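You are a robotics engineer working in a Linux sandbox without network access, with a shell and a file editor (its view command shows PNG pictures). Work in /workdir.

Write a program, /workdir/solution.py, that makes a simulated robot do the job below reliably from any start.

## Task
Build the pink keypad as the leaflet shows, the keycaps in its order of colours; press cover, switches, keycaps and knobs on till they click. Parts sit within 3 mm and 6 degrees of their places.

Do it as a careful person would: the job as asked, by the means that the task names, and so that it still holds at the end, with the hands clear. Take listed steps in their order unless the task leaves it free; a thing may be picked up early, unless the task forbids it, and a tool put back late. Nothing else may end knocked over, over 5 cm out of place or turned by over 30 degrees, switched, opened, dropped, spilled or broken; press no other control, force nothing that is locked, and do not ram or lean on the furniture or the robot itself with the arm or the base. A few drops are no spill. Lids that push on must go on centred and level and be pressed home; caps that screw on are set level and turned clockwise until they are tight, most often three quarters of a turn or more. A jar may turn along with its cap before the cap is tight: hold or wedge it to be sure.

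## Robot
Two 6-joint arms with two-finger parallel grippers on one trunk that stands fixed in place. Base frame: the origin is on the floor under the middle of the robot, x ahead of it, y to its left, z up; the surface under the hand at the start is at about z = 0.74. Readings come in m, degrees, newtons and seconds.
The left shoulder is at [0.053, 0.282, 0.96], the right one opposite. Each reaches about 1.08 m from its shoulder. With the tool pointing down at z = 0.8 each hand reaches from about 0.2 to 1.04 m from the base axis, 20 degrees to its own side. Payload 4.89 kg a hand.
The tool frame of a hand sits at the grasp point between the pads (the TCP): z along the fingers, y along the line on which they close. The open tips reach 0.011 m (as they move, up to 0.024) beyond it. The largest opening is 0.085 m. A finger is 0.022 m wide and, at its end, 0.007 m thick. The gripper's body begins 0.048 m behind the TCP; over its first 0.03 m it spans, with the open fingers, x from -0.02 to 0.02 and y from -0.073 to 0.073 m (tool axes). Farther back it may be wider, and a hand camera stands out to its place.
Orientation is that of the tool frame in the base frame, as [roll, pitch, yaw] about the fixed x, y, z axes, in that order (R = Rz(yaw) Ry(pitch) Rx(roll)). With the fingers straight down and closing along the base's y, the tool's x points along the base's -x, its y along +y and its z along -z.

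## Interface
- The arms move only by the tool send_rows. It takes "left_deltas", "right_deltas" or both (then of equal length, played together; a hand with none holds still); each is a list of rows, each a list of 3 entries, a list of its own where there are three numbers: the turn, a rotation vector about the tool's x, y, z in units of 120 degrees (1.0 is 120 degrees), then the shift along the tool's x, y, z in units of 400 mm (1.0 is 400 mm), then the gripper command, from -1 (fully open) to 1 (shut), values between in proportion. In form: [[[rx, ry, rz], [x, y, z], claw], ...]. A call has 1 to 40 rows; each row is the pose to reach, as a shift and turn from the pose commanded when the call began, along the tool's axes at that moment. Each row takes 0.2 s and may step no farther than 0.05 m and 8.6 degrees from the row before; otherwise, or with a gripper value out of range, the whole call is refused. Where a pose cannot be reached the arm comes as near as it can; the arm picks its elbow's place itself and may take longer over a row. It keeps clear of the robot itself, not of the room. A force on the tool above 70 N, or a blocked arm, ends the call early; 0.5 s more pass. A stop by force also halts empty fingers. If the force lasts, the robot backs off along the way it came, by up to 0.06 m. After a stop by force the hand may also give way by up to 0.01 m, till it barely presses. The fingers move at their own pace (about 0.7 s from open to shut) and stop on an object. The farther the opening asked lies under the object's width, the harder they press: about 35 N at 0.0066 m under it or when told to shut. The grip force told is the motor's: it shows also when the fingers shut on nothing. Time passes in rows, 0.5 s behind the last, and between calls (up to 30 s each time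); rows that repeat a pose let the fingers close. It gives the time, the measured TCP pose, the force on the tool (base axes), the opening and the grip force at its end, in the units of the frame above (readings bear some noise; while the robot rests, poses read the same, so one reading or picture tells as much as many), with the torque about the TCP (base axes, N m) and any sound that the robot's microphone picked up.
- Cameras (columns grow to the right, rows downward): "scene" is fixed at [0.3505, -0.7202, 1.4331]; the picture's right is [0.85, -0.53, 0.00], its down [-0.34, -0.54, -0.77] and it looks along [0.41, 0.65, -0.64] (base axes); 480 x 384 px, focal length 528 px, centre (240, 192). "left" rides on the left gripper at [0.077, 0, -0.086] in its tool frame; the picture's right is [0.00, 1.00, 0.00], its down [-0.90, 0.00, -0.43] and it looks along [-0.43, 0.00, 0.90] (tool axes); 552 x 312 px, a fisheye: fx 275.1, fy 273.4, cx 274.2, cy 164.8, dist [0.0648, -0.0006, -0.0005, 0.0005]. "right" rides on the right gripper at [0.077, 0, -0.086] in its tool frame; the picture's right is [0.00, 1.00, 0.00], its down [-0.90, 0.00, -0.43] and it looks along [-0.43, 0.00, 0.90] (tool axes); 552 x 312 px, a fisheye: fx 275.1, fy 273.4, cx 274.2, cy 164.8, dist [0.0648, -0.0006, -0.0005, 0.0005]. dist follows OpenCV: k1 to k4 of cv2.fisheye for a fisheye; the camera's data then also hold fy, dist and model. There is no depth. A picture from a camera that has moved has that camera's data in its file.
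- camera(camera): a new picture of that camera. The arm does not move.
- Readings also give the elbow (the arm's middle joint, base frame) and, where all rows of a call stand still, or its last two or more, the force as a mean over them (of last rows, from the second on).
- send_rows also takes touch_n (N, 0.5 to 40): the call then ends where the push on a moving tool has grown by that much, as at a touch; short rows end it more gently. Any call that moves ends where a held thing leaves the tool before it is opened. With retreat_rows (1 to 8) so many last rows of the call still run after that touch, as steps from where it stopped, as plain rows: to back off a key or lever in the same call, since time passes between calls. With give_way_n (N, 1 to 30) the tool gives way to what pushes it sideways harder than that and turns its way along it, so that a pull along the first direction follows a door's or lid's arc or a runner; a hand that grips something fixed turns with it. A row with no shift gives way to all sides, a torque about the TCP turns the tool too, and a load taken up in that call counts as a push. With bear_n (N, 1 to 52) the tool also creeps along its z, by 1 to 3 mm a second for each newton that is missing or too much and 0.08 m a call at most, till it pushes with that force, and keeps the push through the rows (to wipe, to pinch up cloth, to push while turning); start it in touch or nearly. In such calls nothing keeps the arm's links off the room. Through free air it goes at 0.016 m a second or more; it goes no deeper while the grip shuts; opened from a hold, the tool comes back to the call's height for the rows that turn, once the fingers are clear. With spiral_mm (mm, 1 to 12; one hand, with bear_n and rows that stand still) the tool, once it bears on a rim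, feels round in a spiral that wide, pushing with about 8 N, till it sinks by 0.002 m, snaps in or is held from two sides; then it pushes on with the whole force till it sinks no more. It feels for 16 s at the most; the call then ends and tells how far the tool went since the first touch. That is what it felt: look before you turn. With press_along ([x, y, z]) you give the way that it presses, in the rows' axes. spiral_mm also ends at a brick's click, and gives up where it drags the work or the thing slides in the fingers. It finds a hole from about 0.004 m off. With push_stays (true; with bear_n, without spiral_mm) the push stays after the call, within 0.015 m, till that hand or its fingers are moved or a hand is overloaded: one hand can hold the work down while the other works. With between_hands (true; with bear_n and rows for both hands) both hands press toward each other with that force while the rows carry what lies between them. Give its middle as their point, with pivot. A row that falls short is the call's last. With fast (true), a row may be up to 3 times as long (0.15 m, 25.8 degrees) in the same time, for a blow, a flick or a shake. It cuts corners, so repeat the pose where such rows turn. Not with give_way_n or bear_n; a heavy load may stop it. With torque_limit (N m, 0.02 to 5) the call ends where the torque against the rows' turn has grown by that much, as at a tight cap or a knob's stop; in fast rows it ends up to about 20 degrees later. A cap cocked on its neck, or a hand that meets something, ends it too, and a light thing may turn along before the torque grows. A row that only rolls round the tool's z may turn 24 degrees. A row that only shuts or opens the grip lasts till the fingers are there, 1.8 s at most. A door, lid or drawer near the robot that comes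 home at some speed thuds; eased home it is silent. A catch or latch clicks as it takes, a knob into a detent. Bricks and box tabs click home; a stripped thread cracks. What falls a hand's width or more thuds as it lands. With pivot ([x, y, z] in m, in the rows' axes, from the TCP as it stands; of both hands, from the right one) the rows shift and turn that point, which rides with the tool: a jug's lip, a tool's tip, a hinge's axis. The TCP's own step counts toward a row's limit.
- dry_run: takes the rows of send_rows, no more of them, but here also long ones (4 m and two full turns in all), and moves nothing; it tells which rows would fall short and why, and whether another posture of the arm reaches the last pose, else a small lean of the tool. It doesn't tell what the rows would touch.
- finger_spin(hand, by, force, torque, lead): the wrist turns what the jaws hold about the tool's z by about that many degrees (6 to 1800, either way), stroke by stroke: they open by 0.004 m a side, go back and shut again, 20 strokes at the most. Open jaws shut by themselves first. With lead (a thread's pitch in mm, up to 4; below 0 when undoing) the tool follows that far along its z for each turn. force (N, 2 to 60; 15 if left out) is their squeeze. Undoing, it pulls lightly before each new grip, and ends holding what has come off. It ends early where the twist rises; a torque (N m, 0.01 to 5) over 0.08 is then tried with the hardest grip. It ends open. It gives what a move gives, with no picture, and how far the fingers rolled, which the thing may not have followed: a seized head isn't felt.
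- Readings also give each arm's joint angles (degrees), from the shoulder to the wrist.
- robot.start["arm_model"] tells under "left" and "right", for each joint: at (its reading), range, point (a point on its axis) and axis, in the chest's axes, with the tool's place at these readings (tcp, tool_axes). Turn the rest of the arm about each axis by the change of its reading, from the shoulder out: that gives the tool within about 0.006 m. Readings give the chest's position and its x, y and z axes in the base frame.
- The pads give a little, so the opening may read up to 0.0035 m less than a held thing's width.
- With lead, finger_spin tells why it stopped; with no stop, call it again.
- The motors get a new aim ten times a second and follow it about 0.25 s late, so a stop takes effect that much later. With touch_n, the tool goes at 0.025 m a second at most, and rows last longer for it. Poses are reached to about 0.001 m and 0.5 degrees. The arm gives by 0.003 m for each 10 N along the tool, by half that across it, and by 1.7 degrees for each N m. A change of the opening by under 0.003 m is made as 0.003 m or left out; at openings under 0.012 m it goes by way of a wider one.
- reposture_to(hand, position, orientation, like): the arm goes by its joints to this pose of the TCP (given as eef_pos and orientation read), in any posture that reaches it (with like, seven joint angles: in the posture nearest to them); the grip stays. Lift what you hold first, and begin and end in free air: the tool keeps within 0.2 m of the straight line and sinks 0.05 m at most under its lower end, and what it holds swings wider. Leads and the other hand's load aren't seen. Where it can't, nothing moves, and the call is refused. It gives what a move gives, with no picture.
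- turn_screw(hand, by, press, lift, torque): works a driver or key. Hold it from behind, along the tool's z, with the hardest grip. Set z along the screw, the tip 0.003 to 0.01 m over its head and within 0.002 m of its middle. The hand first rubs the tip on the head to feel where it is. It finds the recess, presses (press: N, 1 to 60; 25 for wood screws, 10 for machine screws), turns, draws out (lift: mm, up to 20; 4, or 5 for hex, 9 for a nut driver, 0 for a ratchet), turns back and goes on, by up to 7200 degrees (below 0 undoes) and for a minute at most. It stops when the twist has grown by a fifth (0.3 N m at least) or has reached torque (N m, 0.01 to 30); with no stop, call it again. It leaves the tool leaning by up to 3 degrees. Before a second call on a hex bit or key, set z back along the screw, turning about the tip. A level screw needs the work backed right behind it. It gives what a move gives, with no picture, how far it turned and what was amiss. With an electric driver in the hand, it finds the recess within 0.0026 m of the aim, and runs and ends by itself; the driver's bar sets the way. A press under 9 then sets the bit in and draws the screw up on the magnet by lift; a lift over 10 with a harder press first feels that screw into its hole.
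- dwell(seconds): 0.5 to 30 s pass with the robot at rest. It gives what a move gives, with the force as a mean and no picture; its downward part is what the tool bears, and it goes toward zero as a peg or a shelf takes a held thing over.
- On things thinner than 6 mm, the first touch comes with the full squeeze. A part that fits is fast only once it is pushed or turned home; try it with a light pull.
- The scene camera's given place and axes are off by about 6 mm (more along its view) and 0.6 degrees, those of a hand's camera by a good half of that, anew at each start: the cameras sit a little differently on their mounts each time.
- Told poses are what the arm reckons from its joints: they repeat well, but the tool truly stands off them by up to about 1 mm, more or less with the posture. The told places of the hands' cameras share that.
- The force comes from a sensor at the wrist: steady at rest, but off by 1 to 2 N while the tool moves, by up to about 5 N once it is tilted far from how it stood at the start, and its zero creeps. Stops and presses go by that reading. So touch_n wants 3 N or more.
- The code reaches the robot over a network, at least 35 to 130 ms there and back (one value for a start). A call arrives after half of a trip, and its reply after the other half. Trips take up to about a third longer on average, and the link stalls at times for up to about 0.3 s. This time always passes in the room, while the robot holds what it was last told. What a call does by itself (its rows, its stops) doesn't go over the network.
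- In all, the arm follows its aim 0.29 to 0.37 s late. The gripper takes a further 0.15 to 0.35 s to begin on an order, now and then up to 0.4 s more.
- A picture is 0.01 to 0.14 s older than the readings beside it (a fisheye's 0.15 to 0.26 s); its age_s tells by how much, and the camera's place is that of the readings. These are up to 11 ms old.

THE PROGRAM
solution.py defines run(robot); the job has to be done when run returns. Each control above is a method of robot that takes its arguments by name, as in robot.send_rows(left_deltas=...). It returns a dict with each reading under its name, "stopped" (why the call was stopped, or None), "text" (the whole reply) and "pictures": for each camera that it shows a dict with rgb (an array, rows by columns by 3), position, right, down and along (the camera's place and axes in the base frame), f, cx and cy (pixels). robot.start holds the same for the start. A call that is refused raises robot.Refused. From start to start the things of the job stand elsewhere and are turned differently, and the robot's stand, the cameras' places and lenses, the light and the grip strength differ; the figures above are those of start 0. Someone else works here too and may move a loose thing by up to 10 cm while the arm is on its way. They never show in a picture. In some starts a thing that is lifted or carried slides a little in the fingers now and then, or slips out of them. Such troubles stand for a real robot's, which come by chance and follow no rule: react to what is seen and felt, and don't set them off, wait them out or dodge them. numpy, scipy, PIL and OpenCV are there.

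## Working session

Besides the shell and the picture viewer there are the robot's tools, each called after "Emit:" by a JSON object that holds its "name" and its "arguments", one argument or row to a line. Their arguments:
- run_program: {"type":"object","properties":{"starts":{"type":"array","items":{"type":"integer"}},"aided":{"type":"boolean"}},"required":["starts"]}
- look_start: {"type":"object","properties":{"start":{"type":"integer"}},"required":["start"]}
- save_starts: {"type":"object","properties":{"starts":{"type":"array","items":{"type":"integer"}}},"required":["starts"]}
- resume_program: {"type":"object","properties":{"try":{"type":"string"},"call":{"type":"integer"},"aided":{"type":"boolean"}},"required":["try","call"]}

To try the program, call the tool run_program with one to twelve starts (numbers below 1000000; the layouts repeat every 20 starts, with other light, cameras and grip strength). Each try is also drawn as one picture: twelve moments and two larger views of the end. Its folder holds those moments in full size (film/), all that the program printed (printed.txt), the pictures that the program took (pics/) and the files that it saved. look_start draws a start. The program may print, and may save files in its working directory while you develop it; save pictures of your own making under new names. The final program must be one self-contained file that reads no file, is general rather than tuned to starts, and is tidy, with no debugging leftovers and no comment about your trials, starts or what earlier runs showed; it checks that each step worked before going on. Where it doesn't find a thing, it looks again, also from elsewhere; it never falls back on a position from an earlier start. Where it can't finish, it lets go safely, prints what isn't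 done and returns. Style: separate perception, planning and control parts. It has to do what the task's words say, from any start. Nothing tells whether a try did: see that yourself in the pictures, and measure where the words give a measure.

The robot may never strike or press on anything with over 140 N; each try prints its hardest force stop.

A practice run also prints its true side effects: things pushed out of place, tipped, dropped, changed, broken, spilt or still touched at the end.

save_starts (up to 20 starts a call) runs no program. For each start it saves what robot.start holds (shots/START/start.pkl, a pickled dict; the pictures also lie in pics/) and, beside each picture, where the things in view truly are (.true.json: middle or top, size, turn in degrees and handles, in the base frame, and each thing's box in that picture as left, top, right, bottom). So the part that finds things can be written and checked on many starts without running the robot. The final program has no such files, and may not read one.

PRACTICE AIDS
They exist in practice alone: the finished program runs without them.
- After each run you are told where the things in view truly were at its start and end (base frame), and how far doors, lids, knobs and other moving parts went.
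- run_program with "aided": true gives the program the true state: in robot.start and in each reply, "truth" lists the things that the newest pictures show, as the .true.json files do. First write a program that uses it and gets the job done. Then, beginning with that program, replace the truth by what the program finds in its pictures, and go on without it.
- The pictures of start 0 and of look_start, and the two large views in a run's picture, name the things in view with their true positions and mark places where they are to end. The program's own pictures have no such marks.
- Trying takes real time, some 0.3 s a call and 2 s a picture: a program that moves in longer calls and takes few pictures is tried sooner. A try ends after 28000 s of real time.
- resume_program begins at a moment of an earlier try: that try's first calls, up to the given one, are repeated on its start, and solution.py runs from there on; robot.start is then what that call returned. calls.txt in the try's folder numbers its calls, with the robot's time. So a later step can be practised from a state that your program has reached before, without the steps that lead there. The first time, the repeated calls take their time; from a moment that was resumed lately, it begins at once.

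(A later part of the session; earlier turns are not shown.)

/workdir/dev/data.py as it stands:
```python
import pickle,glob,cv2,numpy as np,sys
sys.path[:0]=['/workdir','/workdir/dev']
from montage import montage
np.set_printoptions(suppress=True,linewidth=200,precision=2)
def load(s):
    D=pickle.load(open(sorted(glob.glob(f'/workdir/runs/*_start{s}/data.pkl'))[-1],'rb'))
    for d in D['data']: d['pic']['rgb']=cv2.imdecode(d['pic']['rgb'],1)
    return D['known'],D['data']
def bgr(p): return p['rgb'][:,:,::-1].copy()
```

```bash
cd /workdir && ls -la . src dev && cat src/00_head.py src/10_geometry.py src/20_models.py
```

```text
.:
total 60
drwxr-xr-x  9 agent agent 4096 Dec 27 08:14 .
drwxr-xr-x 22 root  root  4096 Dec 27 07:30 ..
drwxr-xr-x  2 agent agent 4096 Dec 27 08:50 dev
-rwxr-xr-x  1 agent agent   80 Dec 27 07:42 last.sh
-rw-r--r--  1 agent agent  681 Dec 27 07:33 montage.py
drwxr-xr-x  2 agent agent 4096 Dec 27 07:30 pics
drwxr-xr-x 32 agent agent 4096 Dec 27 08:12 runs
drwxr-xr-x 22 agent agent 4096 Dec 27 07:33 shots
-rwxr-xr-x  1 agent agent  227 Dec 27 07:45 shots.sh
-rw-r--r--  1 agent agent 4298 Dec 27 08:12 solution.py
drwxr-xr-x  2 agent agent 4096 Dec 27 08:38 src
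drwxr-xr-x  3 agent agent 4096 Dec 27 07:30 start0
-rw-r--r--  1 agent agent  107 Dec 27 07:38 v.py
drwxr-xr-x  2 agent agent 4096 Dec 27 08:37 viz

dev:
total 136
drwxr-xr-x 2 agent agent 4096 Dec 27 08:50 .
drwxr-xr-x 9 agent agent 4096 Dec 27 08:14 ..
-rw-r--r-- 1 agent agent 2102 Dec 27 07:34 base.py
-rw-r--r-- 1 agent agent 3204 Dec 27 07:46 base2.py
-rw-r--r-- 1 agent agent 2991 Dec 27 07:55 c1.py
-rw-r--r-- 1 agent agent 3362 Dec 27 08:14 cal.pkl
-rw-r--r-- 1 agent agent  440 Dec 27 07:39 cal0.pkl
-rw-r--r-- 1 agent agent 6771 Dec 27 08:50 cal2.pkl
-rw-r--r-- 1 agent agent 2747 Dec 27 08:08 col.py
-rw-r--r-- 1 agent agent  421 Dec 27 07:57 data.py
-rw-r--r-- 1 agent agent 1375 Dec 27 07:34 e1.py
-rw-r--r-- 1 agent agent 2076 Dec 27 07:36 e2.py
-rw-r--r-- 1 agent agent  583 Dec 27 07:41 e3.py
-rw-r--r-- 1 agent agent 1490 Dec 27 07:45 e4.py
-rw-r--r-- 1 agent agent 1739 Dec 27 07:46 e5.py
-rw-r--r-- 1 agent agent 1382 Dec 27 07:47 e6.py
-rw-r--r-- 1 agent agent 1011 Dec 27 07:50 e7.py
-rw-r--r-- 1 agent agent  675 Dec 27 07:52 e8.py
-rw-r--r-- 1 agent agent 1094 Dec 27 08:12 e9.py
-rw-r--r-- 1 agent agent 2046 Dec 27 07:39 g1.py
-rw-r--r-- 1 agent agent  536 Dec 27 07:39 g2.py
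-rw-r--r-- 1 agent agent  920 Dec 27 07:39 g3.py
-rw-r--r-- 1 agent agent 4182 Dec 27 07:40 g4.py
-rw-r--r-- 1 agent agent 1751 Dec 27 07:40 g5.py
-rw-r--r-- 1 agent agent  942 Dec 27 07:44 g6.py
-rw-r--r-- 1 agent agent 3547 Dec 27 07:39 geo.py
-rw-r--r-- 1 agent agent 1434 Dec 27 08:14 k1.py
-rw-r--r-- 1 agent agent 1159 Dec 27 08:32 k2.py
-rw-r--r-- 1 agent agent 1316 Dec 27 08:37 lib.py
-rw-r--r-- 1 agent agent  331 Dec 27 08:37 t.py
-rw-r--r-- 1 agent agent  823 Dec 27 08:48 t1.py
-rw-r--r-- 1 agent agent  834 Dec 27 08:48 t2.py

src:
total 48
drwxr-xr-x 2 agent agent 4096 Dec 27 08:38 .
drwxr-xr-x 9 agent agent 4096 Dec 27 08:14 ..
-rw-r--r-- 1 agent agent  628 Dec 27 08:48 00_head.py
-rw-r--r-- 1 agent agent 1463 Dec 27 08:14 10_geometry.py
-rw-r--r-- 1 agent agent 5785 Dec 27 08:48 20_models.py
-rw-r--r-- 1 agent agent 5109 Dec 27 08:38 30_view.py
-rw-r--r-- 1 agent agent 5407 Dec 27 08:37 40_fit.py
-rw-r--r-- 1 agent agent 4590 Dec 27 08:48 50_find.py
"""Builds the pink keypad: battery, board, cover, six switches, six keycaps and two knobs.

The right hand's camera surveys the table, reads the order of colours off the leaflet and measures
each part and its seat by fitting edge models. Each part is then picked, checked in the fingers,
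lowered till it touches and, where it clicks, pressed till the click is heard.
"""
import itertools
from dataclasses import dataclass, field
from functools import cache, cached_property

import cv2
import numpy as np
from numpy.linalg import inv, norm
from scipy.optimize import least_squares
from scipy.spatial.transform import Rotation


# ---------------------------------------------------------------------------------------------
# Geometry: millimetres and degrees throughout; a pose is a 4 x 4 matrix
# ---------------------------------------------------------------------------------------------

def pose(position=(0, 0, 0), rotation=np.eye(3)):
    matrix = np.eye(4)
    matrix[:3, :3], matrix[:3, 3] = rotation, position
    return matrix


def shift(x=0.0, y=0.0, z=0.0):
    return pose((x, y, z))


def turn(x=0.0, y=0.0, z=0.0):
    """The pose turned by this rotation vector."""
    return pose(rotation=Rotation.from_rotvec([x, y, z], degrees=True).as_matrix())


def twist(step):
    return shift(*step[:3]) @ turn(*step[3:])


def flat(x, y, z, yaw):
    return shift(x, y, z) @ turn(z=yaw)


def apply(frame, points):
    return np.asarray(points, float) @ frame[:3, :3].T + frame[:3, 3]


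def place(frame):
    return frame[:3, 3]


def rotation_vector(frame):
    return Rotation.from_matrix(frame[:3, :3]).as_rotvec(degrees=True)


def yaw_of(frame):
    return np.degrees(np.arctan2(frame[1, 0], frame[0, 0]))


def tilt_of(frame):
    return np.degrees(np.arccos(min(1.0, abs(frame[2, 2]))))


def wrap(angle, period=360.0):
    return (angle + period / 2) % period - period / 2


def apart(a, b):
    """Level distance between two poses."""
    return np.hypot(*(a[:2, 3] - b[:2, 3]))


def box_corners(x, y, z):
    return np.array(list(itertools.product(x, y, z)), float)


# ---------------------------------------------------------------------------------------------
# The kit: each part's frame lies in the middle of its foot, with x along its length
# ---------------------------------------------------------------------------------------------
# An edge model has a row for each sample: the point, the level direction out of the material,
# and the height of the wall that hangs from the edge (below 0) or stands on it (above 0).

def oblong(half_x, half_y, z, wall=0.0, corner=1.5, spacing=3.0):
    rows = []
    for sign in (-1, 1):
        for x in np.linspace(-1, 1, max(3, int(2 * half_x / spacing))) * (half_x - corner):
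            rows.append((x, sign * half_y, z, 0, sign, 0, wall))
        for y in np.linspace(-1, 1, max(3, int(2 * half_y / spacing))) * (half_y - corner):
            rows.append((sign * half_x, y, z, sign, 0, 0, wall))
    return np.array(rows, float)


def circle(radius, z, wall=0.0, count=32):
    angles = np.arange(count) * 2 * np.pi / count
    return np.array([(radius * c, radius * s, z, c, s, 0, wall)
                     for c, s in zip(np.cos(angles), np.sin(angles))])


def hollow(edges):
    return edges * [1, 1, 1, -1, -1, -1, 1]


def moved(edges, frame):
    return np.column_stack([apply(frame, edges[:, :3]), edges[:, 3:6] @ frame[:3, :3].T, edges[:, 6]])


KEY_PLACES = (-55, -33, -11, 11, 33, 55)
KNOB_PLACES = (-83, 83)
COLOURS = ('white', 'yellow', 'teal', 'purple', 'red', 'green')
TAB = np.array([-75.5, -28.5, 9.0])
SOCKET = np.array([0.0, 16.5, 3.7])

CASE_SHELL = np.vstack([oblong(104, 26, 11.8, -9.6, 8, 5), oblong(104, 26, 2.2, 9.6, 8, 5)])
CASE_INSIDE = np.vstack(
    [hollow(oblong(98.8, 21, 13.7, -8.9, 6, 5)), hollow(oblong(98.8, 21, 4.8, 8.9, 6, 5))]
    + [moved(circle(3.45, 16.2, count=12), shift(x, y)) for x in (-66, 66) for y in (-13, 13)])
BATTERY_EDGES = np.vstack([oblong(27.8, 9, 10.5, -10.5, 2, 2), oblong(27.8, 9, 0, 10.5, 2, 2)]
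                          + [[(x, y, 10.5, 1, 0, 0, 0)] for x in (-8.65, 8.65) for y in range(-7, 8, 2)])
BOARD_EDGES = np.vstack(
    [oblong(96, 20, 1.5, -1.5, 4, 4), moved(oblong(6, 3.5, 0, -2.2), shift(*SOCKET))]
    + [moved(oblong(6, 6, 6.7, -5.2), shift(x)) for x in KNOB_PLACES]
    + [moved(circle(1.87, 1.5, count=8), shift(x, 13)) for x in (-66, 66)])
COVER_RIM = oblong(104, 26, 11, -11, 8, 4)
KEY_HOLE = hollow(oblong(6.9, 6.9, 11, -1.5, 2, 2.5))
KNOB_HOLE = hollow(oblong(6.7, 6.7, 11, -1.5, 2, 2.5))
COVER_EDGES = np.vstack([COVER_RIM] + [moved(KEY_HOLE, shift(x)) for x in KEY_PLACES]
                        + [moved(KNOB_HOLE, shift(x)) for x in KNOB_PLACES])
SWITCH_EDGES = np.vstack([oblong(7.8, 7.8, 6, 0, 1.5, 1.5), circle(2.65, 15.3, -3.8, 16)])
KEYCAP_EDGES = np.vstack([circle(9, 10, -10, 40), circle(9, 0, 10, 40)])
KNOB_EDGES = circle(10, 15, -15, 48)


# A part's signs tell it in a chart of colour labels. Each names some labels, a patch of the part's
# frame, and the shares of that patch with these labels that speak against it and for it.
UNSEEN, TABLE, WHITE, DARK, RED, PURPLE, BLUE, TEAL, GREEN, YELLOW, OTHER = range(11)
SOLID = tuple(range(WHITE, OTHER + 1))
PALE = (WHITE, RED)
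LABEL_OF = dict(zip(COLOURS, (WHITE, YELLOW, TEAL, PURPLE, RED, GREEN)))


def patch(half_x, half_y, at=(0,)):
    return lambda x, y: np.any([(abs(x - middle) < half_x) & (abs(y) < half_y) for middle in at], axis=0)


def border(half_x, half_y):
    return lambda x, y: patch(half_x + 6, half_y + 6)(x, y) & ~patch(half_x, half_y)(x, y)


def ring(inner, outer):
    return lambda x, y: (inner <= np.hypot(x, y)) & (np.hypot(x, y) < outer)


@dataclass(frozen=True, eq=False)
class Part:
    name: str
    edges: np.ndarray
    signs: tuple
    size: tuple                 # half length, half width, height
    period: float               # it looks the same again after this turn; 0 if it is round
    face: float = 9.0           # height of most of what shows from above

    @property
    def long(self):
        return self.size[0] > 50

    @property
    def corners(self):
        return box_corners((-self.size[0], self.size[0]), (-self.size[1], self.size[1]), (0, self.size[2]))


ALONE = ((TABLE,), ring(14, 19), 0.1, 1)
HOLES = patch(4.5, 4.5, KEY_PLACES + KNOB_PLACES)

CASE = Part('case', np.vstack([CASE_SHELL, CASE_INSIDE]), size=(104, 26, 14), period=180,
            signs=((PALE, patch(102, 24), 0.4, 1), ((RED,), patch(102, 24), 0, 0.5), (PALE, HOLES, 0.4, 0.9),
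                   (PALE, border(105, 28), 0.8, 0)))
BATTERY = Part('battery', BATTERY_EDGES, size=(27.8, 9, 10.5), period=180,
               signs=(((YELLOW,), patch(7, 7), 0, 0.7), ((WHITE, DARK), patch(8, 8, (-19, 19)), 0.2, 1),
                      ((WHITE, DARK, YELLOW), border(29, 11), 0.8, 0)))
BOARD = Part('board', BOARD_EDGES, size=(96, 20, 20), period=180, face=4,
             signs=(((BLUE,), patch(95, 19), 0.1, 0.8), (SOLID, patch(95, 19), 0.5, 1),
                    ((BLUE,), border(98, 22), 0.5, 0)))
COVER = Part('cover', COVER_EDGES, size=(104, 26, 11), period=180,
             signs=((PALE, patch(102, 24), 0.2, 0.85), ((WHITE,), patch(102, 24), 0, 0.3), (PALE, HOLES, 0.9, 0),
                    (PALE, border(105, 28), 0.8, 0)))
SWITCH = Part('switch', SWITCH_EDGES, size=(7.8, 7.8, 15.3), period=90,
              signs=((SOLID, ring(0, 7.5), 0.4, 1), ((RED,), ring(0, 8), 0, 0.1), ((RED,), ring(0, 8), 0.85, 0.55),
                     ((WHITE, DARK, RED), ring(0, 7.5), 0.4, 0.8), ALONE))
KEYCAPS = {colour: Part(colour + ' keycap', KEYCAP_EDGES, size=(9, 9, 10), period=0,
                        signs=(((LABEL_OF[colour],), ring(0, 8), 0.3, 1), ALONE)) for colour in COLOURS}
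KNOB = Part('knob', KNOB_EDGES, size=(10, 10, 15), period=0, face=14,
            signs=(((WHITE,), ring(0, 8), 0.3, 1), ALONE))
```

```bash
cd /workdir && cat src/30_view.py src/40_fit.py src/50_find.py
```

```text
# ---------------------------------------------------------------------------------------------
# Perception: pictures
# ---------------------------------------------------------------------------------------------

CAMERA_DRAWN = shift(76.8, 0, -85.8) @ turn(y=-25.46) @ turn(z=90)

HUES = ((-25, RED), (35, PURPLE), (85, BLUE), (150, TEAL), (200, GREEN), (257, YELLOW), (297, OTHER))
GREY_FROM_TABLE = np.array([0.22, 0.12])


def fingertip(opening):
    """How far the fingertips reach beyond the TCP at this opening."""
    return np.sqrt(57 ** 2 - (opening / 2 - 6) ** 2) - 32.8


def finger_blocks(opening):
    """Corners of the blocks that make up the fingers, in the tool frame."""
    inner, tip = opening / 2, fingertip(opening) - 2.4
    blocks = [box_corners((-11, 11), (inner, inner + 7), (tip - 40, tip)),
              box_corners((-7, 7), (inner + 6, inner + 13), (tip - 45, tip - 8)),
              np.vstack([box_corners((-18, 18), (inner, inner + 17), (tip - 38,)),
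                         box_corners((-15, 15), (inner + 37,), (tip - 50,)),
                         box_corners((-18, 18), (inner, inner + 45), (tip - 75,))])]
    return blocks + [block * [1, -1, 1] for block in blocks]


@dataclass
class Mount:
    """Where a hand's camera sits on its tool, and how many pixels off that may be."""
    camera: np.ndarray = field(default_factory=CAMERA_DRAWN.copy)
    doubt: int = 16


class View:
    """A fisheye picture with the tool's pose, the opening and the corners of what the hand holds."""

    def __init__(self, picture, tool, opening, mount, load=None):
        self.rgb, self.tool, self.opening, self.mount, self.load = picture['rgb'], tool, opening, mount, load
        self.focal = np.array([picture['f'], picture['fy']])
        self.middle = np.array([picture['cx'], picture['cy']])
        self.lens = np.r_[np.asarray(picture['dist'])[::-1], 1]

    @property
    def camera(self):
        return self.tool @ self.mount.camera

    def project(self, points, camera=None):
        local = apply(inv(self.camera if camera is None else camera), points)
        radius = norm(local[..., :2], axis=-1) + 1e-9
        angle = np.arctan2(radius, local[..., 2])
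        stretch = angle * np.polyval(self.lens, angle ** 2) / radius
        return self.middle + self.focal * local[..., :2] * stretch[..., None]

    def mask(self, blocks):
        """The pixels that these convex blocks cover."""
        mask = np.zeros(self.rgb.shape[:2], np.uint8)
        for block in blocks:
            cv2.fillConvexPoly(mask, cv2.convexHull(self.project(block).round().astype(np.int32)), 1)
        return mask

    def clear(self, with_load=True):
        """The pixels that neither the fingers nor, if so asked, their load hide."""
        blocks = finger_blocks(self.opening) + ([self.load] if with_load and self.load is not None else [])
        hidden = self.mask([apply(self.tool, block) for block in blocks])
        return 1 - cv2.dilate(hidden, np.ones((2 * self.mount.doubt + 1,) * 2, np.uint8))

    @staticmethod
    def sample(image, pixels, method=cv2.INTER_NEAREST, border=cv2.BORDER_CONSTANT):
        grid = pixels.astype(np.float32).reshape(len(pixels), -1, 2)
        values = cv2.remap(image, grid, None, method, borderMode=border)
        return values.reshape(pixels.shape[:-1] + image.shape[2:])

    @cached_property
    def smooth(self):
        return cv2.GaussianBlur(self.rgb.astype(np.float32), (0, 0), 0.6)

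    @cached_property
    def tones(self):
        """Red and blue against green, counted from grey, and the brightness against the table's."""
        level = np.log(cv2.GaussianBlur(self.smooth, (0, 0), 0.6) + 8)
        tones = level - level[..., 1:2] * np.float32([1, 0, 1])
        tones = tones[..., [0, 2, 1]]
        some = tones[:200:4, ::4].reshape(-1, 3)
        greenish = some[(some[:, 0] + some[:, 1] < -0.25) & (some[:, 0] < -0.08)]
        table = np.median(greenish if len(greenish) else some, axis=0)
        return (tones - table - np.r_[GREY_FROM_TABLE, 0]).astype(np.float32)

    @cached_property
    def labels(self):
        red, blue, light = np.moveaxis(self.tones, -1, 0)
        hue = (np.degrees(np.arctan2(blue, red)) - HUES[0][0]) % 360 + HUES[0][0]
        labels = np.array([label for _, label in HUES], np.uint8)[np.digitize(hue, [h for h, _ in HUES]) - 1]
        grey = np.hypot(red, blue) < 0.14
        labels[grey] = np.where(light[grey] > -0.12, WHITE, DARK)
        labels[np.hypot(red + GREY_FROM_TABLE[0], blue + GREY_FROM_TABLE[1]) < 0.115] = TABLE
        return labels

    def chart(self, points, slant=58):
        """The labels at these points; unseen where hidden or more than slant degrees from below the camera."""
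        labels = self.sample(self.labels * self.clear(), self.project(points))
        sight = points - place(self.camera)
        return labels * (-sight[..., 2] > norm(sight, axis=-1) * np.cos(np.radians(slant)))


def grid(xs, ys, z):
    """Level points, indexed by x and then by y."""
    return np.stack(np.meshgrid(xs, ys, [z], indexing='ij'), -1)[:, :, 0].astype(float)


# ---------------------------------------------------------------------------------------------
# Perception: fitting edge models
# ---------------------------------------------------------------------------------------------

PROFILE_STEP = 0.25


@dataclass
class Fit:
    pose: np.ndarray
    quality: float = 0.0
    points: np.ndarray = field(default_factory=lambda: np.zeros((0, 3)))


def visible_edges(view, edges, frame, clear):
    """The samples that show as a clean edge: their points, pixels and normals in the picture."""
    points, outward = apply(frame, edges[:, :3]), edges[:, 3:6] @ frame[:3, :3].T
    wall, up = edges[:, 6], frame[:3, 2]
    pixels = view.project(points)
    along = view.project(points + 0.1 * np.cross(up, outward)) - pixels
    normals = along[:, ::-1] * [1, -1] / (norm(along, axis=1, keepdims=True) + 1e-9)
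    band = abs(((view.project(points + wall[:, None] * up) - pixels) * normals).sum(1))
    facing = ((place(view.camera) - points) * outward).sum(1) > 0
    clean = facing & (band > 2.5) | (wall <= 0) & (~facing | (band < 1.0))
    inside = ((pixels > 3) & (pixels < np.array(clear.shape[::-1]) - 4)).all(1)
    use = clean & inside & (view.sample(clear, pixels) > 0)
    return edges[use, :3], pixels[use], normals[use]


def edge_profiles(view, pixels, normals, reach):
    """The contrast across each sample, from -reach to reach pixels along its normal."""
    offsets = np.arange(-reach - 0.5, reach + 0.51, PROFILE_STEP)
    lines = pixels[:, None] + offsets[:, None] * normals[:, None]
    aside = normals[:, None, ::-1] * [1, -1]
    colour = sum(view.sample(view.smooth, lines + k * aside, cv2.INTER_CUBIC, cv2.BORDER_REPLICATE)
                 for k in (-1, 0, 1)) / 3
    return norm(colour[:, 4:] - colour[:, :-4], axis=2), colour[:, 2:-2].mean(2)


def measure_edges(views, clears, edges, frame, reach):
    """For all views together: the points, their contrast and brightness profiles, and how far
    each point shifts along its normal for each of the pose's six steps."""
    found = []
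    for view, clear in zip(views, clears):
        points, pixels, normals = visible_edges(view, edges, frame, clear)
        if len(points):
            slopes = [((view.project(apply(frame @ twist(step), points)) - pixels) * normals).sum(1) / 0.1
                      for step in 0.1 * np.eye(6)]
            found.append((points, *edge_profiles(view, pixels, normals, reach), np.transpose(slopes)))
    return [np.concatenate(column) for column in zip(*found)]


def best_step(contrast, brightness, slopes, spread):
    """The step within the spread that lays the most samples on edges, by a narrowing random search."""
    relative = contrast / (brightness + 40)
    evidence = (relative / (relative + 0.08)).astype(np.float32)
    first = np.arange(len(evidence)) * evidence.shape[1]
    random = np.random.default_rng(0)
    steps = random.uniform(-1, 1, (3000, 6)) * spread
    for blur, scatter in ((6, 0.25), (4, 0.12), (3, 0.06), (2, 0.03), (1, 0.0)):
        table = cv2.GaussianBlur(evidence, (0, 1), blur, sigmaY=0.1).ravel()
        index = steps @ slopes.T / PROFILE_STEP + evidence.shape[1] / 2
        scores = table[first + index.clip(0, evidence.shape[1] - 1).astype(int)].sum(1)
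        best = steps[np.argsort(-scores)[:40]]
        children = best.repeat(25, 0) + random.normal(size=(1000, 6)) * spread * scatter
        steps = np.vstack([best, children.clip(-spread, spread)])
    return steps[0]


def fit_edges(views, edges, guess, spread, doubt, hiding=(), held=False):
    """Fit a model to the views. Its pose is sought within spread of the guess and then polished,
    with doubt as the guess's standard error; both are three shifts and three turns in the part's
    frame. Blocks in hiding stand in front of the model."""
    spread, doubt = np.array(spread, float), np.array(doubt, float)
    clears = [view.clear(not held) * (1 - view.mask(hiding)) for view in views]
    step = np.zeros(6)
    for share in (1.0, 0.3):
        probe = measure_edges(views, clears, edges, guess @ twist(step), 1)
        if not probe:
            return Fit(guess)
        reach = int(min(50, (abs(probe[3]) @ spread).max() * share + 3))
        step += best_step(*measure_edges(views, clears, edges, guess @ twist(step), reach)[1:], spread * share)
    for reach in (2.0, 1.5, 1.5):
        found = measure_edges(views, clears, edges, guess @ twist(step), reach)
        if not found or len(found[0]) < 12:
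            return Fit(guess)
        points, contrast, brightness, slopes = found
        rows, peak = np.arange(len(points)), contrast[:, 1:-1].argmax(1) + 1
        before, top, after = (contrast[rows, peak + k] for k in (-1, 0, 1))
        offsets = (peak + (0.5 * (before - after) / (before - 2 * top + after - 1e-6)).clip(-1, 1)) * PROFILE_STEP - reach
        strong = (top >= np.maximum(before, after)) & (top > 0.035 * (brightness[rows, peak] + 40))
        change = np.zeros(6)
        for _ in range(5):
            weights = strong / (0.35 ** 2 + (offsets - slopes @ change) ** 2)
            change = np.linalg.solve(slopes.T * weights @ slopes + np.diag(doubt ** -2.0),
                                     slopes.T * weights @ offsets - step / doubt ** 2)
        step += change
    matched = strong & (abs(offsets - slopes @ change) < 0.8)
    return Fit(guess @ twist(step), matched.mean(), points[matched])


# ---------------------------------------------------------------------------------------------
# Perception: finding things
# ---------------------------------------------------------------------------------------------

WORK_AREA = ((240, 1120), (-560, 480))
WEAKEST_SIGHTING = 0.2


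@cache
def kernel_of(region, reach, cell, yaw):
    steps = np.arange(-int(reach / cell), int(reach / cell) + 1) * cell
    local = apply(turn(z=-yaw), grid(steps, steps, 0))
    kernel = region(local[..., 0], local[..., 1]).astype(np.float32)
    return kernel / kernel.sum()


def sightings(view, part, table):
    """Where the view seems to show the part lying on the table: (score, pose), best first."""
    cell = 4.0 if part.long else 2.0 if part.period == 180 else 1.5
    points = grid(*(np.arange(low, high, 10) for low, high in WORK_AREA), table + part.face)
    shown = points[view.chart(points) != UNSEEN]
    if not len(shown):
        return []
    xs, ys = (np.arange(low - 10, high + 10, cell) for low, high in zip(shown.min(0)[:2], shown.max(0)))
    points = grid(xs, ys, table + part.face)
    labels = view.chart(points)
    masks = [np.isin(labels, sign[0]).astype(np.float32) for sign in part.signs]
    reach = max(19, np.hypot(part.size[0] + 8, part.size[1] + 8))
    best, best_yaw = np.zeros(labels.shape, np.float32), np.zeros(labels.shape)
    for yaw in np.arange(0, 180, 5 if part.long else 12) if part.period == 180 else (0,):
        score = np.ones_like(best)
        for mask, (_, region, against, towards) in zip(masks, part.signs):
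            share = cv2.filter2D(mask, -1, kernel_of(region, reach, cell, yaw), borderType=cv2.BORDER_CONSTANT)
            score *= ((share - against) / (towards - against)).clip(0, 1)
            if score.max() < WEAKEST_SIGHTING:
                break
        score = cv2.GaussianBlur(score, (0, 0), 0.6)
        best_yaw[score > best] = yaw
        best = np.maximum(best, score)
    sight = points - place(view.camera)
    best *= (-sight[..., 2] / norm(sight, axis=-1)) ** 0.2
    found = []
    while best.max() > WEAKEST_SIGHTING and len(found) < 12:
        i, j = np.unravel_index(best.argmax(), best.shape)
        found.append((float(best[i, j]), flat(xs[i], ys[j], table, best_yaw[i, j])))
        cv2.circle(best, (int(j), int(i)), int((part.size[0] + 6) / cell), 0, -1)
    return found


def candidates(views, part, table):
    """The sightings of all views, merged: (score, pose), best first."""
    seen = sorted((s for view in views for s in sightings(view, part, table)), key=lambda s: -s[0])
    merged = []
    for score, where in seen:
        if all(apart(where, other) > part.size[0] + 6 for _, other in merged):
            merged.append((score, where))
    return merged


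def fit_lying(views, part, guess, slack=4.0):
    """Fit a part that lies flat near the guess; one whose signs show no turn is tried at several."""
    swing = {0: 0, 90: 12, 180: 4 if part.long else 10}[part.period]
    fits = [fit_edges(views, part.edges, guess @ turn(z=yaw), (slack, slack, 0, 0, 0, swing),
                      (9, 9, 0.5, 0.2, 0.2, 20 if swing else 0.01))
            for yaw in ((0, 22.5, 45, 67.5) if part.period == 90 else (0,))]
    return max(fits, key=lambda fit: fit.quality)


def calibrate(views, part, guess):
    """Find the camera's place on the tool from views of one part, and return the part's pose.
    None if the views disagree."""
    mount, where = views[0].mount, guess

    def misses(x, pairs):
        camera, frame = CAMERA_DRAWN @ twist(x[:6]), guess @ twist(x[6:])
        return [view.project(apply(frame, fit.points), view.tool @ camera) - pixels for view, fit, pixels in pairs]

    x = np.zeros(12)
    for slack in (11, 4, 2):
        fits = [fit_edges([view], part.edges, where, slack * np.array([1, 1, 0.7, 0, 0, 0.4]), (9, 9, 9, 1, 1, 9))
                for view in views]
        pairs = [(view, fit, view.project(apply(fit.pose, fit.points)))
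                 for view, fit in zip(views, fits) if fit.quality > 0.4 and len(fit.points) > 40]
        if len(pairs) < 4:
            return None
        x = least_squares(lambda x: np.r_[np.vstack(misses(x, pairs)).ravel(), x[:6] / (4, 4, 4, 0.5, 0.5, 0.5)],
                          x, loss='cauchy', f_scale=slack / 3).x
        mount.camera, where = CAMERA_DRAWN @ twist(x[:6]), guess @ twist(x[6:])
    agreeing = sum(np.median(norm(miss, axis=1)) < 1.5 for miss in misses(x, pairs))
    if agreeing < 0.75 * len(views):
        mount.camera = CAMERA_DRAWN.copy()
        return None
    mount.doubt = 2
    return where
```

```bash
cd /workdir && cat dev/lib.py dev/t1.py dev/t2.py dev/base2.py dev/c1.py
```

```text
import glob,types,sys
sys.path[:0]=['/workdir/dev','/workdir']
def source(): return ''.join(open(f).read() for f in sorted(glob.glob('/workdir/src/*.py')))
exec(compile(source(),'solution','exec'))
from data import load,bgr,montage,pickle
def told_tool(pic):
    R=np.array([pic['right'],pic['down'],pic['along']]).T; U,_,V=np.linalg.svd(R)
    return pose(np.array(pic['position'])*1e3,U@V)@inv(CAMERA_DRAWN)
def mkview(d,mount,mode='told'):
    t=told_tool(d['pic']); e=pose(d['pose'][0]*1e3,d['pose'][1])
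    return View(d['pic'],{'told':t,'eef':e,'mix':pose(place(e),t[:3,:3])}[mode],d['w']*1e3,mount)
def mount_of(s):
    C=pickle.load(open('/workdir/dev/cal.pkl','rb'))[s].copy(); C[:3,3]*=1e3
    return Mount(CAMERA_DRAWN@C,2)
def overlay(v,edges,frame,sc=2,held=False,crop=None):
    im=cv2.resize(v.rgb[:,:,::-1],None,fx=sc,fy=sc,interpolation=cv2.INTER_CUBIC)
    P,px,n=visible_edges(v,edges,frame,v.clear(not held))
    for u in px: cv2.circle(im,tuple(np.round(((u+.5)*sc-.5)*8).astype(int)),7,(0,0,255),-1,cv2.LINE_AA,3)
    if crop: im=cv2.getRectSubPix(im,(crop[0]*sc,crop[1]*sc),tuple(map(float,v.project(place(frame)+[0,0,8])*sc)))
    return im
PAL=np.array([(0,0,0),(90,130,80),(255,255,255),(70,70,70),(60,60,255),(200,0,150),(160,40,0),(220,220,0),(0,255,0),(0,230,255),(0,110,190)],np.uint8)
from lib import *
import time
NAMES={'keypad case':CASE,'keypad battery':BATTERY,'keypad board':BOARD,'keypad cover':COVER,'key switch':SWITCH,**{c+' keycap':p for c,p in KEYCAPS.items()}}
for s in range(20,40):
    K,D=load(s); m=mount_of(s); V=[mkview(d,m) for d in D[2:11]]; o=[]; t0=time.time()
    for n,p in NAMES.items():
        C=candidates(V,p,740); T=[k for k in K if k['name']==n]
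        e=[min([np.hypot(*(np.array(k['centre'][:2])*1e3-c[:2,3])) for k in T] or [99]) for _,c in C]
        good=[(sc,x) for (sc,_),x in zip(C,e) if x<9]; bad=[sc for (sc,_),x in zip(C,e) if x>=9]
        o.append(f"{p.name[:3]} {len(good)}:{min(good)[0] if good else 0:.2f}/{max(x for _,x in good) if good else 0:.0f}"+(f"!{len(bad)}:{max(bad):.2f}" if bad else ''))
    print(s,' '.join(o),round(time.time()-t0,1),flush=True)
from lib import *
import time
out={}
for s in range(20,40):
    K,D=load(s); t=[t for t in K if 'cover' in t['name']][0]; o=[]
    for mode in('told','eef'):
        m=Mount(); V=[mkview(d,m,mode) for d in D if d['tag']=='calib']; t0=time.time()
        w=calibrate(V,COVER,flat(t['centre'][0]*1e3+3,t['centre'][1]*1e3-3,740,t['yaw']+2))
        if w is None: o.append('FAIL'); continue
        fs=[fit_edges([v],COVER.edges,w,(1,1,1,0,0,.5),(9,9,9,.01,.01,9)) for v in V]
        e=np.array([place(f.pose)-place(w) for f in fs]); c=inv(CAMERA_DRAWN)@m.camera; out[s,mode]=m.camera
        o.append(f"{mode} {place(c)} z {w[2,3]:.1f} tilt {tilt_of(w):.2f} rms {np.sqrt((e**2).mean(0))} q {np.mean([f.quality for f in fs]):.2f}")
    print(s,' | '.join(o),round(time.time()-t0,1),flush=True)
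pickle.dump(out,open('dev/cal2.pkl','wb'))
import numpy as np, pickle, time
from scipy.spatial.transform import Rotation as Rot
np.set_printoptions(suppress=True,linewidth=200,precision=2)
DOWN=np.diag([-1.,1.,-1.]); mm=1e-3
def rz(d): return Rot.from_euler('z',d,degrees=True).as_matrix()
def down(yaw=0,pitch=0): return rz(yaw)@Rot.from_euler('y',-pitch,degrees=True).as_matrix()@DOWN
def claw(w): return float(np.clip(1-2*w/0.085,-1,1))
class Arm:
    def __init__(s,robot,hand):
        s.r=robot; s.h=hand; s.grip=-1.0; s.last=robot.start; s.p,s.R=s.pose(); s.shots=[]
    def pose(s):
        return np.array(s.last[s.h+'_eef_pos']), Rot.from_euler('xyz',s.last[s.h+'_orientation'],degrees=True).as_matrix()
    def go(s,p=None,R=None,w=None,step=0.045,hold=0,d=None,tag=None,**kw):
        if w is not None: s.grip=claw(w)
        R=s.R if R is None else R; p=s.p if p is None else np.array(p,float)
        if d is not None: p=p+np.array(d)*mm
        rv=Rot.from_matrix(s.R.T@R).as_rotvec(); dp=s.R.T@(p-s.p)
        n=max(1,int(np.ceil(max(np.linalg.norm(dp)/step,np.degrees(np.linalg.norm(rv))/8))))
        rows=[[(rv*k/n/np.radians(120)).tolist(),(dp*k/n/.4).tolist(),s.grip] for k in range(1,n+1)]
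        rows+=[rows[-1]]*hold
        s.last=s.r.send_rows(**{s.h+'_deltas':rows},**kw); s.p,s.R=p,R
        if tag is not None: s.show(tag)
        if s.last['stopped'] or 'bear_n' in kw: s.p=s.pose()[0]
        elif not kw and np.linalg.norm(s.p-s.pose()[0])>.0015 and np.linalg.norm(s.last[s.h+'_ft_force'])<2.5: s.p=s.pose()[0]
        return s.last
    def show(s,tag=''):
        r=s.last; h=s.h; p,R=s.pose()
        print(tag,r['time'],p*1e3,np.degrees(Rot.from_matrix(R@s.R.T).as_rotvec()).round(1),'F',r[h+'_ft_force'],'T',r[h+'_torque'],'w',r[h+'_grip_width'],r[h+'_grip_force'],'|',[l[:230].replace("the force on the tool changed by as much as was asked; the commanded pose now lies on the row","touch")[:200] for l in r['text'].split('\n') if not l.startswith(('left','right','chest','time'))])
    def snap(s,tag=''):
        pic=s.r.camera(camera=s.h)['pictures'][s.h]; s.shots.append((tag,pic,s.pose(),(s.p,s.R),s.last[s.h+'_grip_width']))
        R=np.array([pic['right'],pic['down'],pic['along']]).T@np.array([[0,-.903,-.43],[1,0,0],[0,-.43,.903]]).T/1.0003
        p=pic['position']-R@[.0768,0,-.0858]
    def save(s): pickle.dump(s.shots,open('shots.pkl','wb'))
def truth(r,names):
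    print('   truth',[(t['name'],t['centre'],t['yaw'],t['tilt'],t['foot_top_z']) for t in r['truth'] if any(n in t['name'] for n in names)])
def tip(w): return (24.2-57+np.sqrt(57**2-(w*500-6)**2))*mm
BIAS=np.array([-.6,.15,0])*mm
def at(o,yaw,x=0,y=0): return np.array([o[0],o[1],0])+rz(yaw)@np.array([x,y,0])*mm+BIAS
def Z(z): return np.array([0,0,z])
def settle(A,p,R,tol=.3,n=5):
    A.go(p,R)
    for k in range(n):
        e=(p-A.pose()[0])/mm
        if np.hypot(*e[:2])<tol: break
        A.go(d=e*.7*[1,1,0])
    print('   settled',k,e)
def pick(A,xy,yaw,w,ztip,open_by=.012,tag=''):
    A.go(A.p*[1,1,0]+Z(.82)); A.go(xy+Z(.82),down(yaw),w=w+open_by); settle(A,xy+Z(ztip+tip(w)),down(yaw)); 
    A.go(w=0,hold=4); A.go(d=(0,0,40),tag=tag+' lifted'); A.snap(tag+' lifted')
CASE=at((.7068,-.101),-88,.05,.82)-BIAS; CY=-88.03
import cv2
def run(robot):
    A=Arm(robot,'right'); L=Arm(robot,'left'); known=[]; data=[]
    rng=np.random.default_rng(int(robot.start['left_eef_pos'][0]*1e4))
    def snap(tag,arm=A):
        r=robot.camera(camera=arm.h); pic=dict(r['pictures'][arm.h]); pic['rgb']=cv2.imencode('.png',pic['rgb'])[1]
        data.append(dict(tag=tag,hand=arm.h,pic=pic,pose=arm.pose(),cmd=(arm.p,arm.R),w=arm.last[arm.h+'_grip_width'],truth=r['truth']))
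        for t in r['truth']:
            if not any(k['name']==t['name'] and np.linalg.norm(np.subtract(k['centre'],t['centre']))<.004 for k in known): known.append(t)
    def reach(p): return np.hypot(p[0]-.06,p[1]+.42)<.915
    try:
        L.go((.55,.25,1.0),down(0,-10)); snap('survey',L)
        L.go((.72,.25,1.0),down(0,0)); snap('survey',L)
        L.go((.40,.50,1.05),down(0))
        for x,y,pitch in [(.5,-.36,-10),(.66,-.36,-10),(.78,-.36,0),(.76,-.12,0),(.64,-.12,-10),(.48,-.12,-10),(.48,.12,-10),(.64,.12,-10),(.72,.1,5)]:
            A.go((x,y,.985),down(0,pitch)); snap('survey')
        case=[t for t in known if 'case' in t['name']][0]['centre']
        A.go((case[0]+.0,case[1]-.10,.88),down(0,35)); snap('leaflet')
        A.go((case[0]+.04,case[1]-.06,.86),down(0,35)); snap('leaflet')
        A.go(A.p+Z(.03),down(0))
        cov=[t for t in known if 'cover' in t['name']][0]['centre']; c=np.array([cov[0],cov[1],.75])
        for yaw,pitch,h in [(0,0,.12),(-80,0,.1),(-80,-25,.12),(0,-25,.1),(80,-25,.12),(80,0,.1),(0,22,.12),(0,0,.07)]:
            R=down(yaw,pitch); d=R@np.array([-.43,0,.903]); cam=c-d*(h+.09); p=cam-R@[.0768,0,-.0858]; p[2]=max(p[2],.82)
            A.go(p,R); snap('calib')
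        todo=list(known)
        while todo:
            t=min(todo,key=lambda t:np.linalg.norm(t['centre']-A.p)); todo.remove(t); c=np.array(t['centre'])*[1,1,0]; n=t['name']
            fold=lambda a,m:(a+m/2)%m-m/2
            if 'switch' in n: yaw=fold(t['yaw'],90); w=.028
            elif 'board' in n:
                yaw=fold(t['yaw']+90,180); w=.024
                A.go(c+rz(yaw)@[.03,0,0]+Z(.84),down(yaw),w=.085); snap('look '+n)
                c=min([c+rz(t['yaw'])@[k*.083,0,0] for k in(-1,1)],key=lambda p:np.hypot(p[0]-.06,p[1]+.42))
            elif 'battery' in n: yaw=fold(t['yaw'],180); w=.03
            elif 'cover' in n: yaw=fold(t['yaw'],180); w=.066
            elif 'case' in n: yaw=fold(t['yaw'],180); w=.03
            else: yaw=rng.uniform(-70,70); w=.03
            p=c+rz(yaw)@[.045,0,0]
            if not reach(p): p=c
            if not reach(p): continue
            A.go(p+Z(.82),down(yaw),w=w); snap('look '+n)
            if 'case' in n or 'board' in n:
                A.go(c+Z(.82)); snap('pre '+n)
                if 'case' in n: A.go(c+Z(.82),down(0)); snap('pre '+n)
            else:
                A.go(c+Z(.82)); A.go(c+Z(.792)); snap('pre '+n); A.go(c+Z(.82))
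    finally:
        pickle.dump(dict(known=known,data=data),open('data.pkl','wb'))
        print(len(known),len(data))
```

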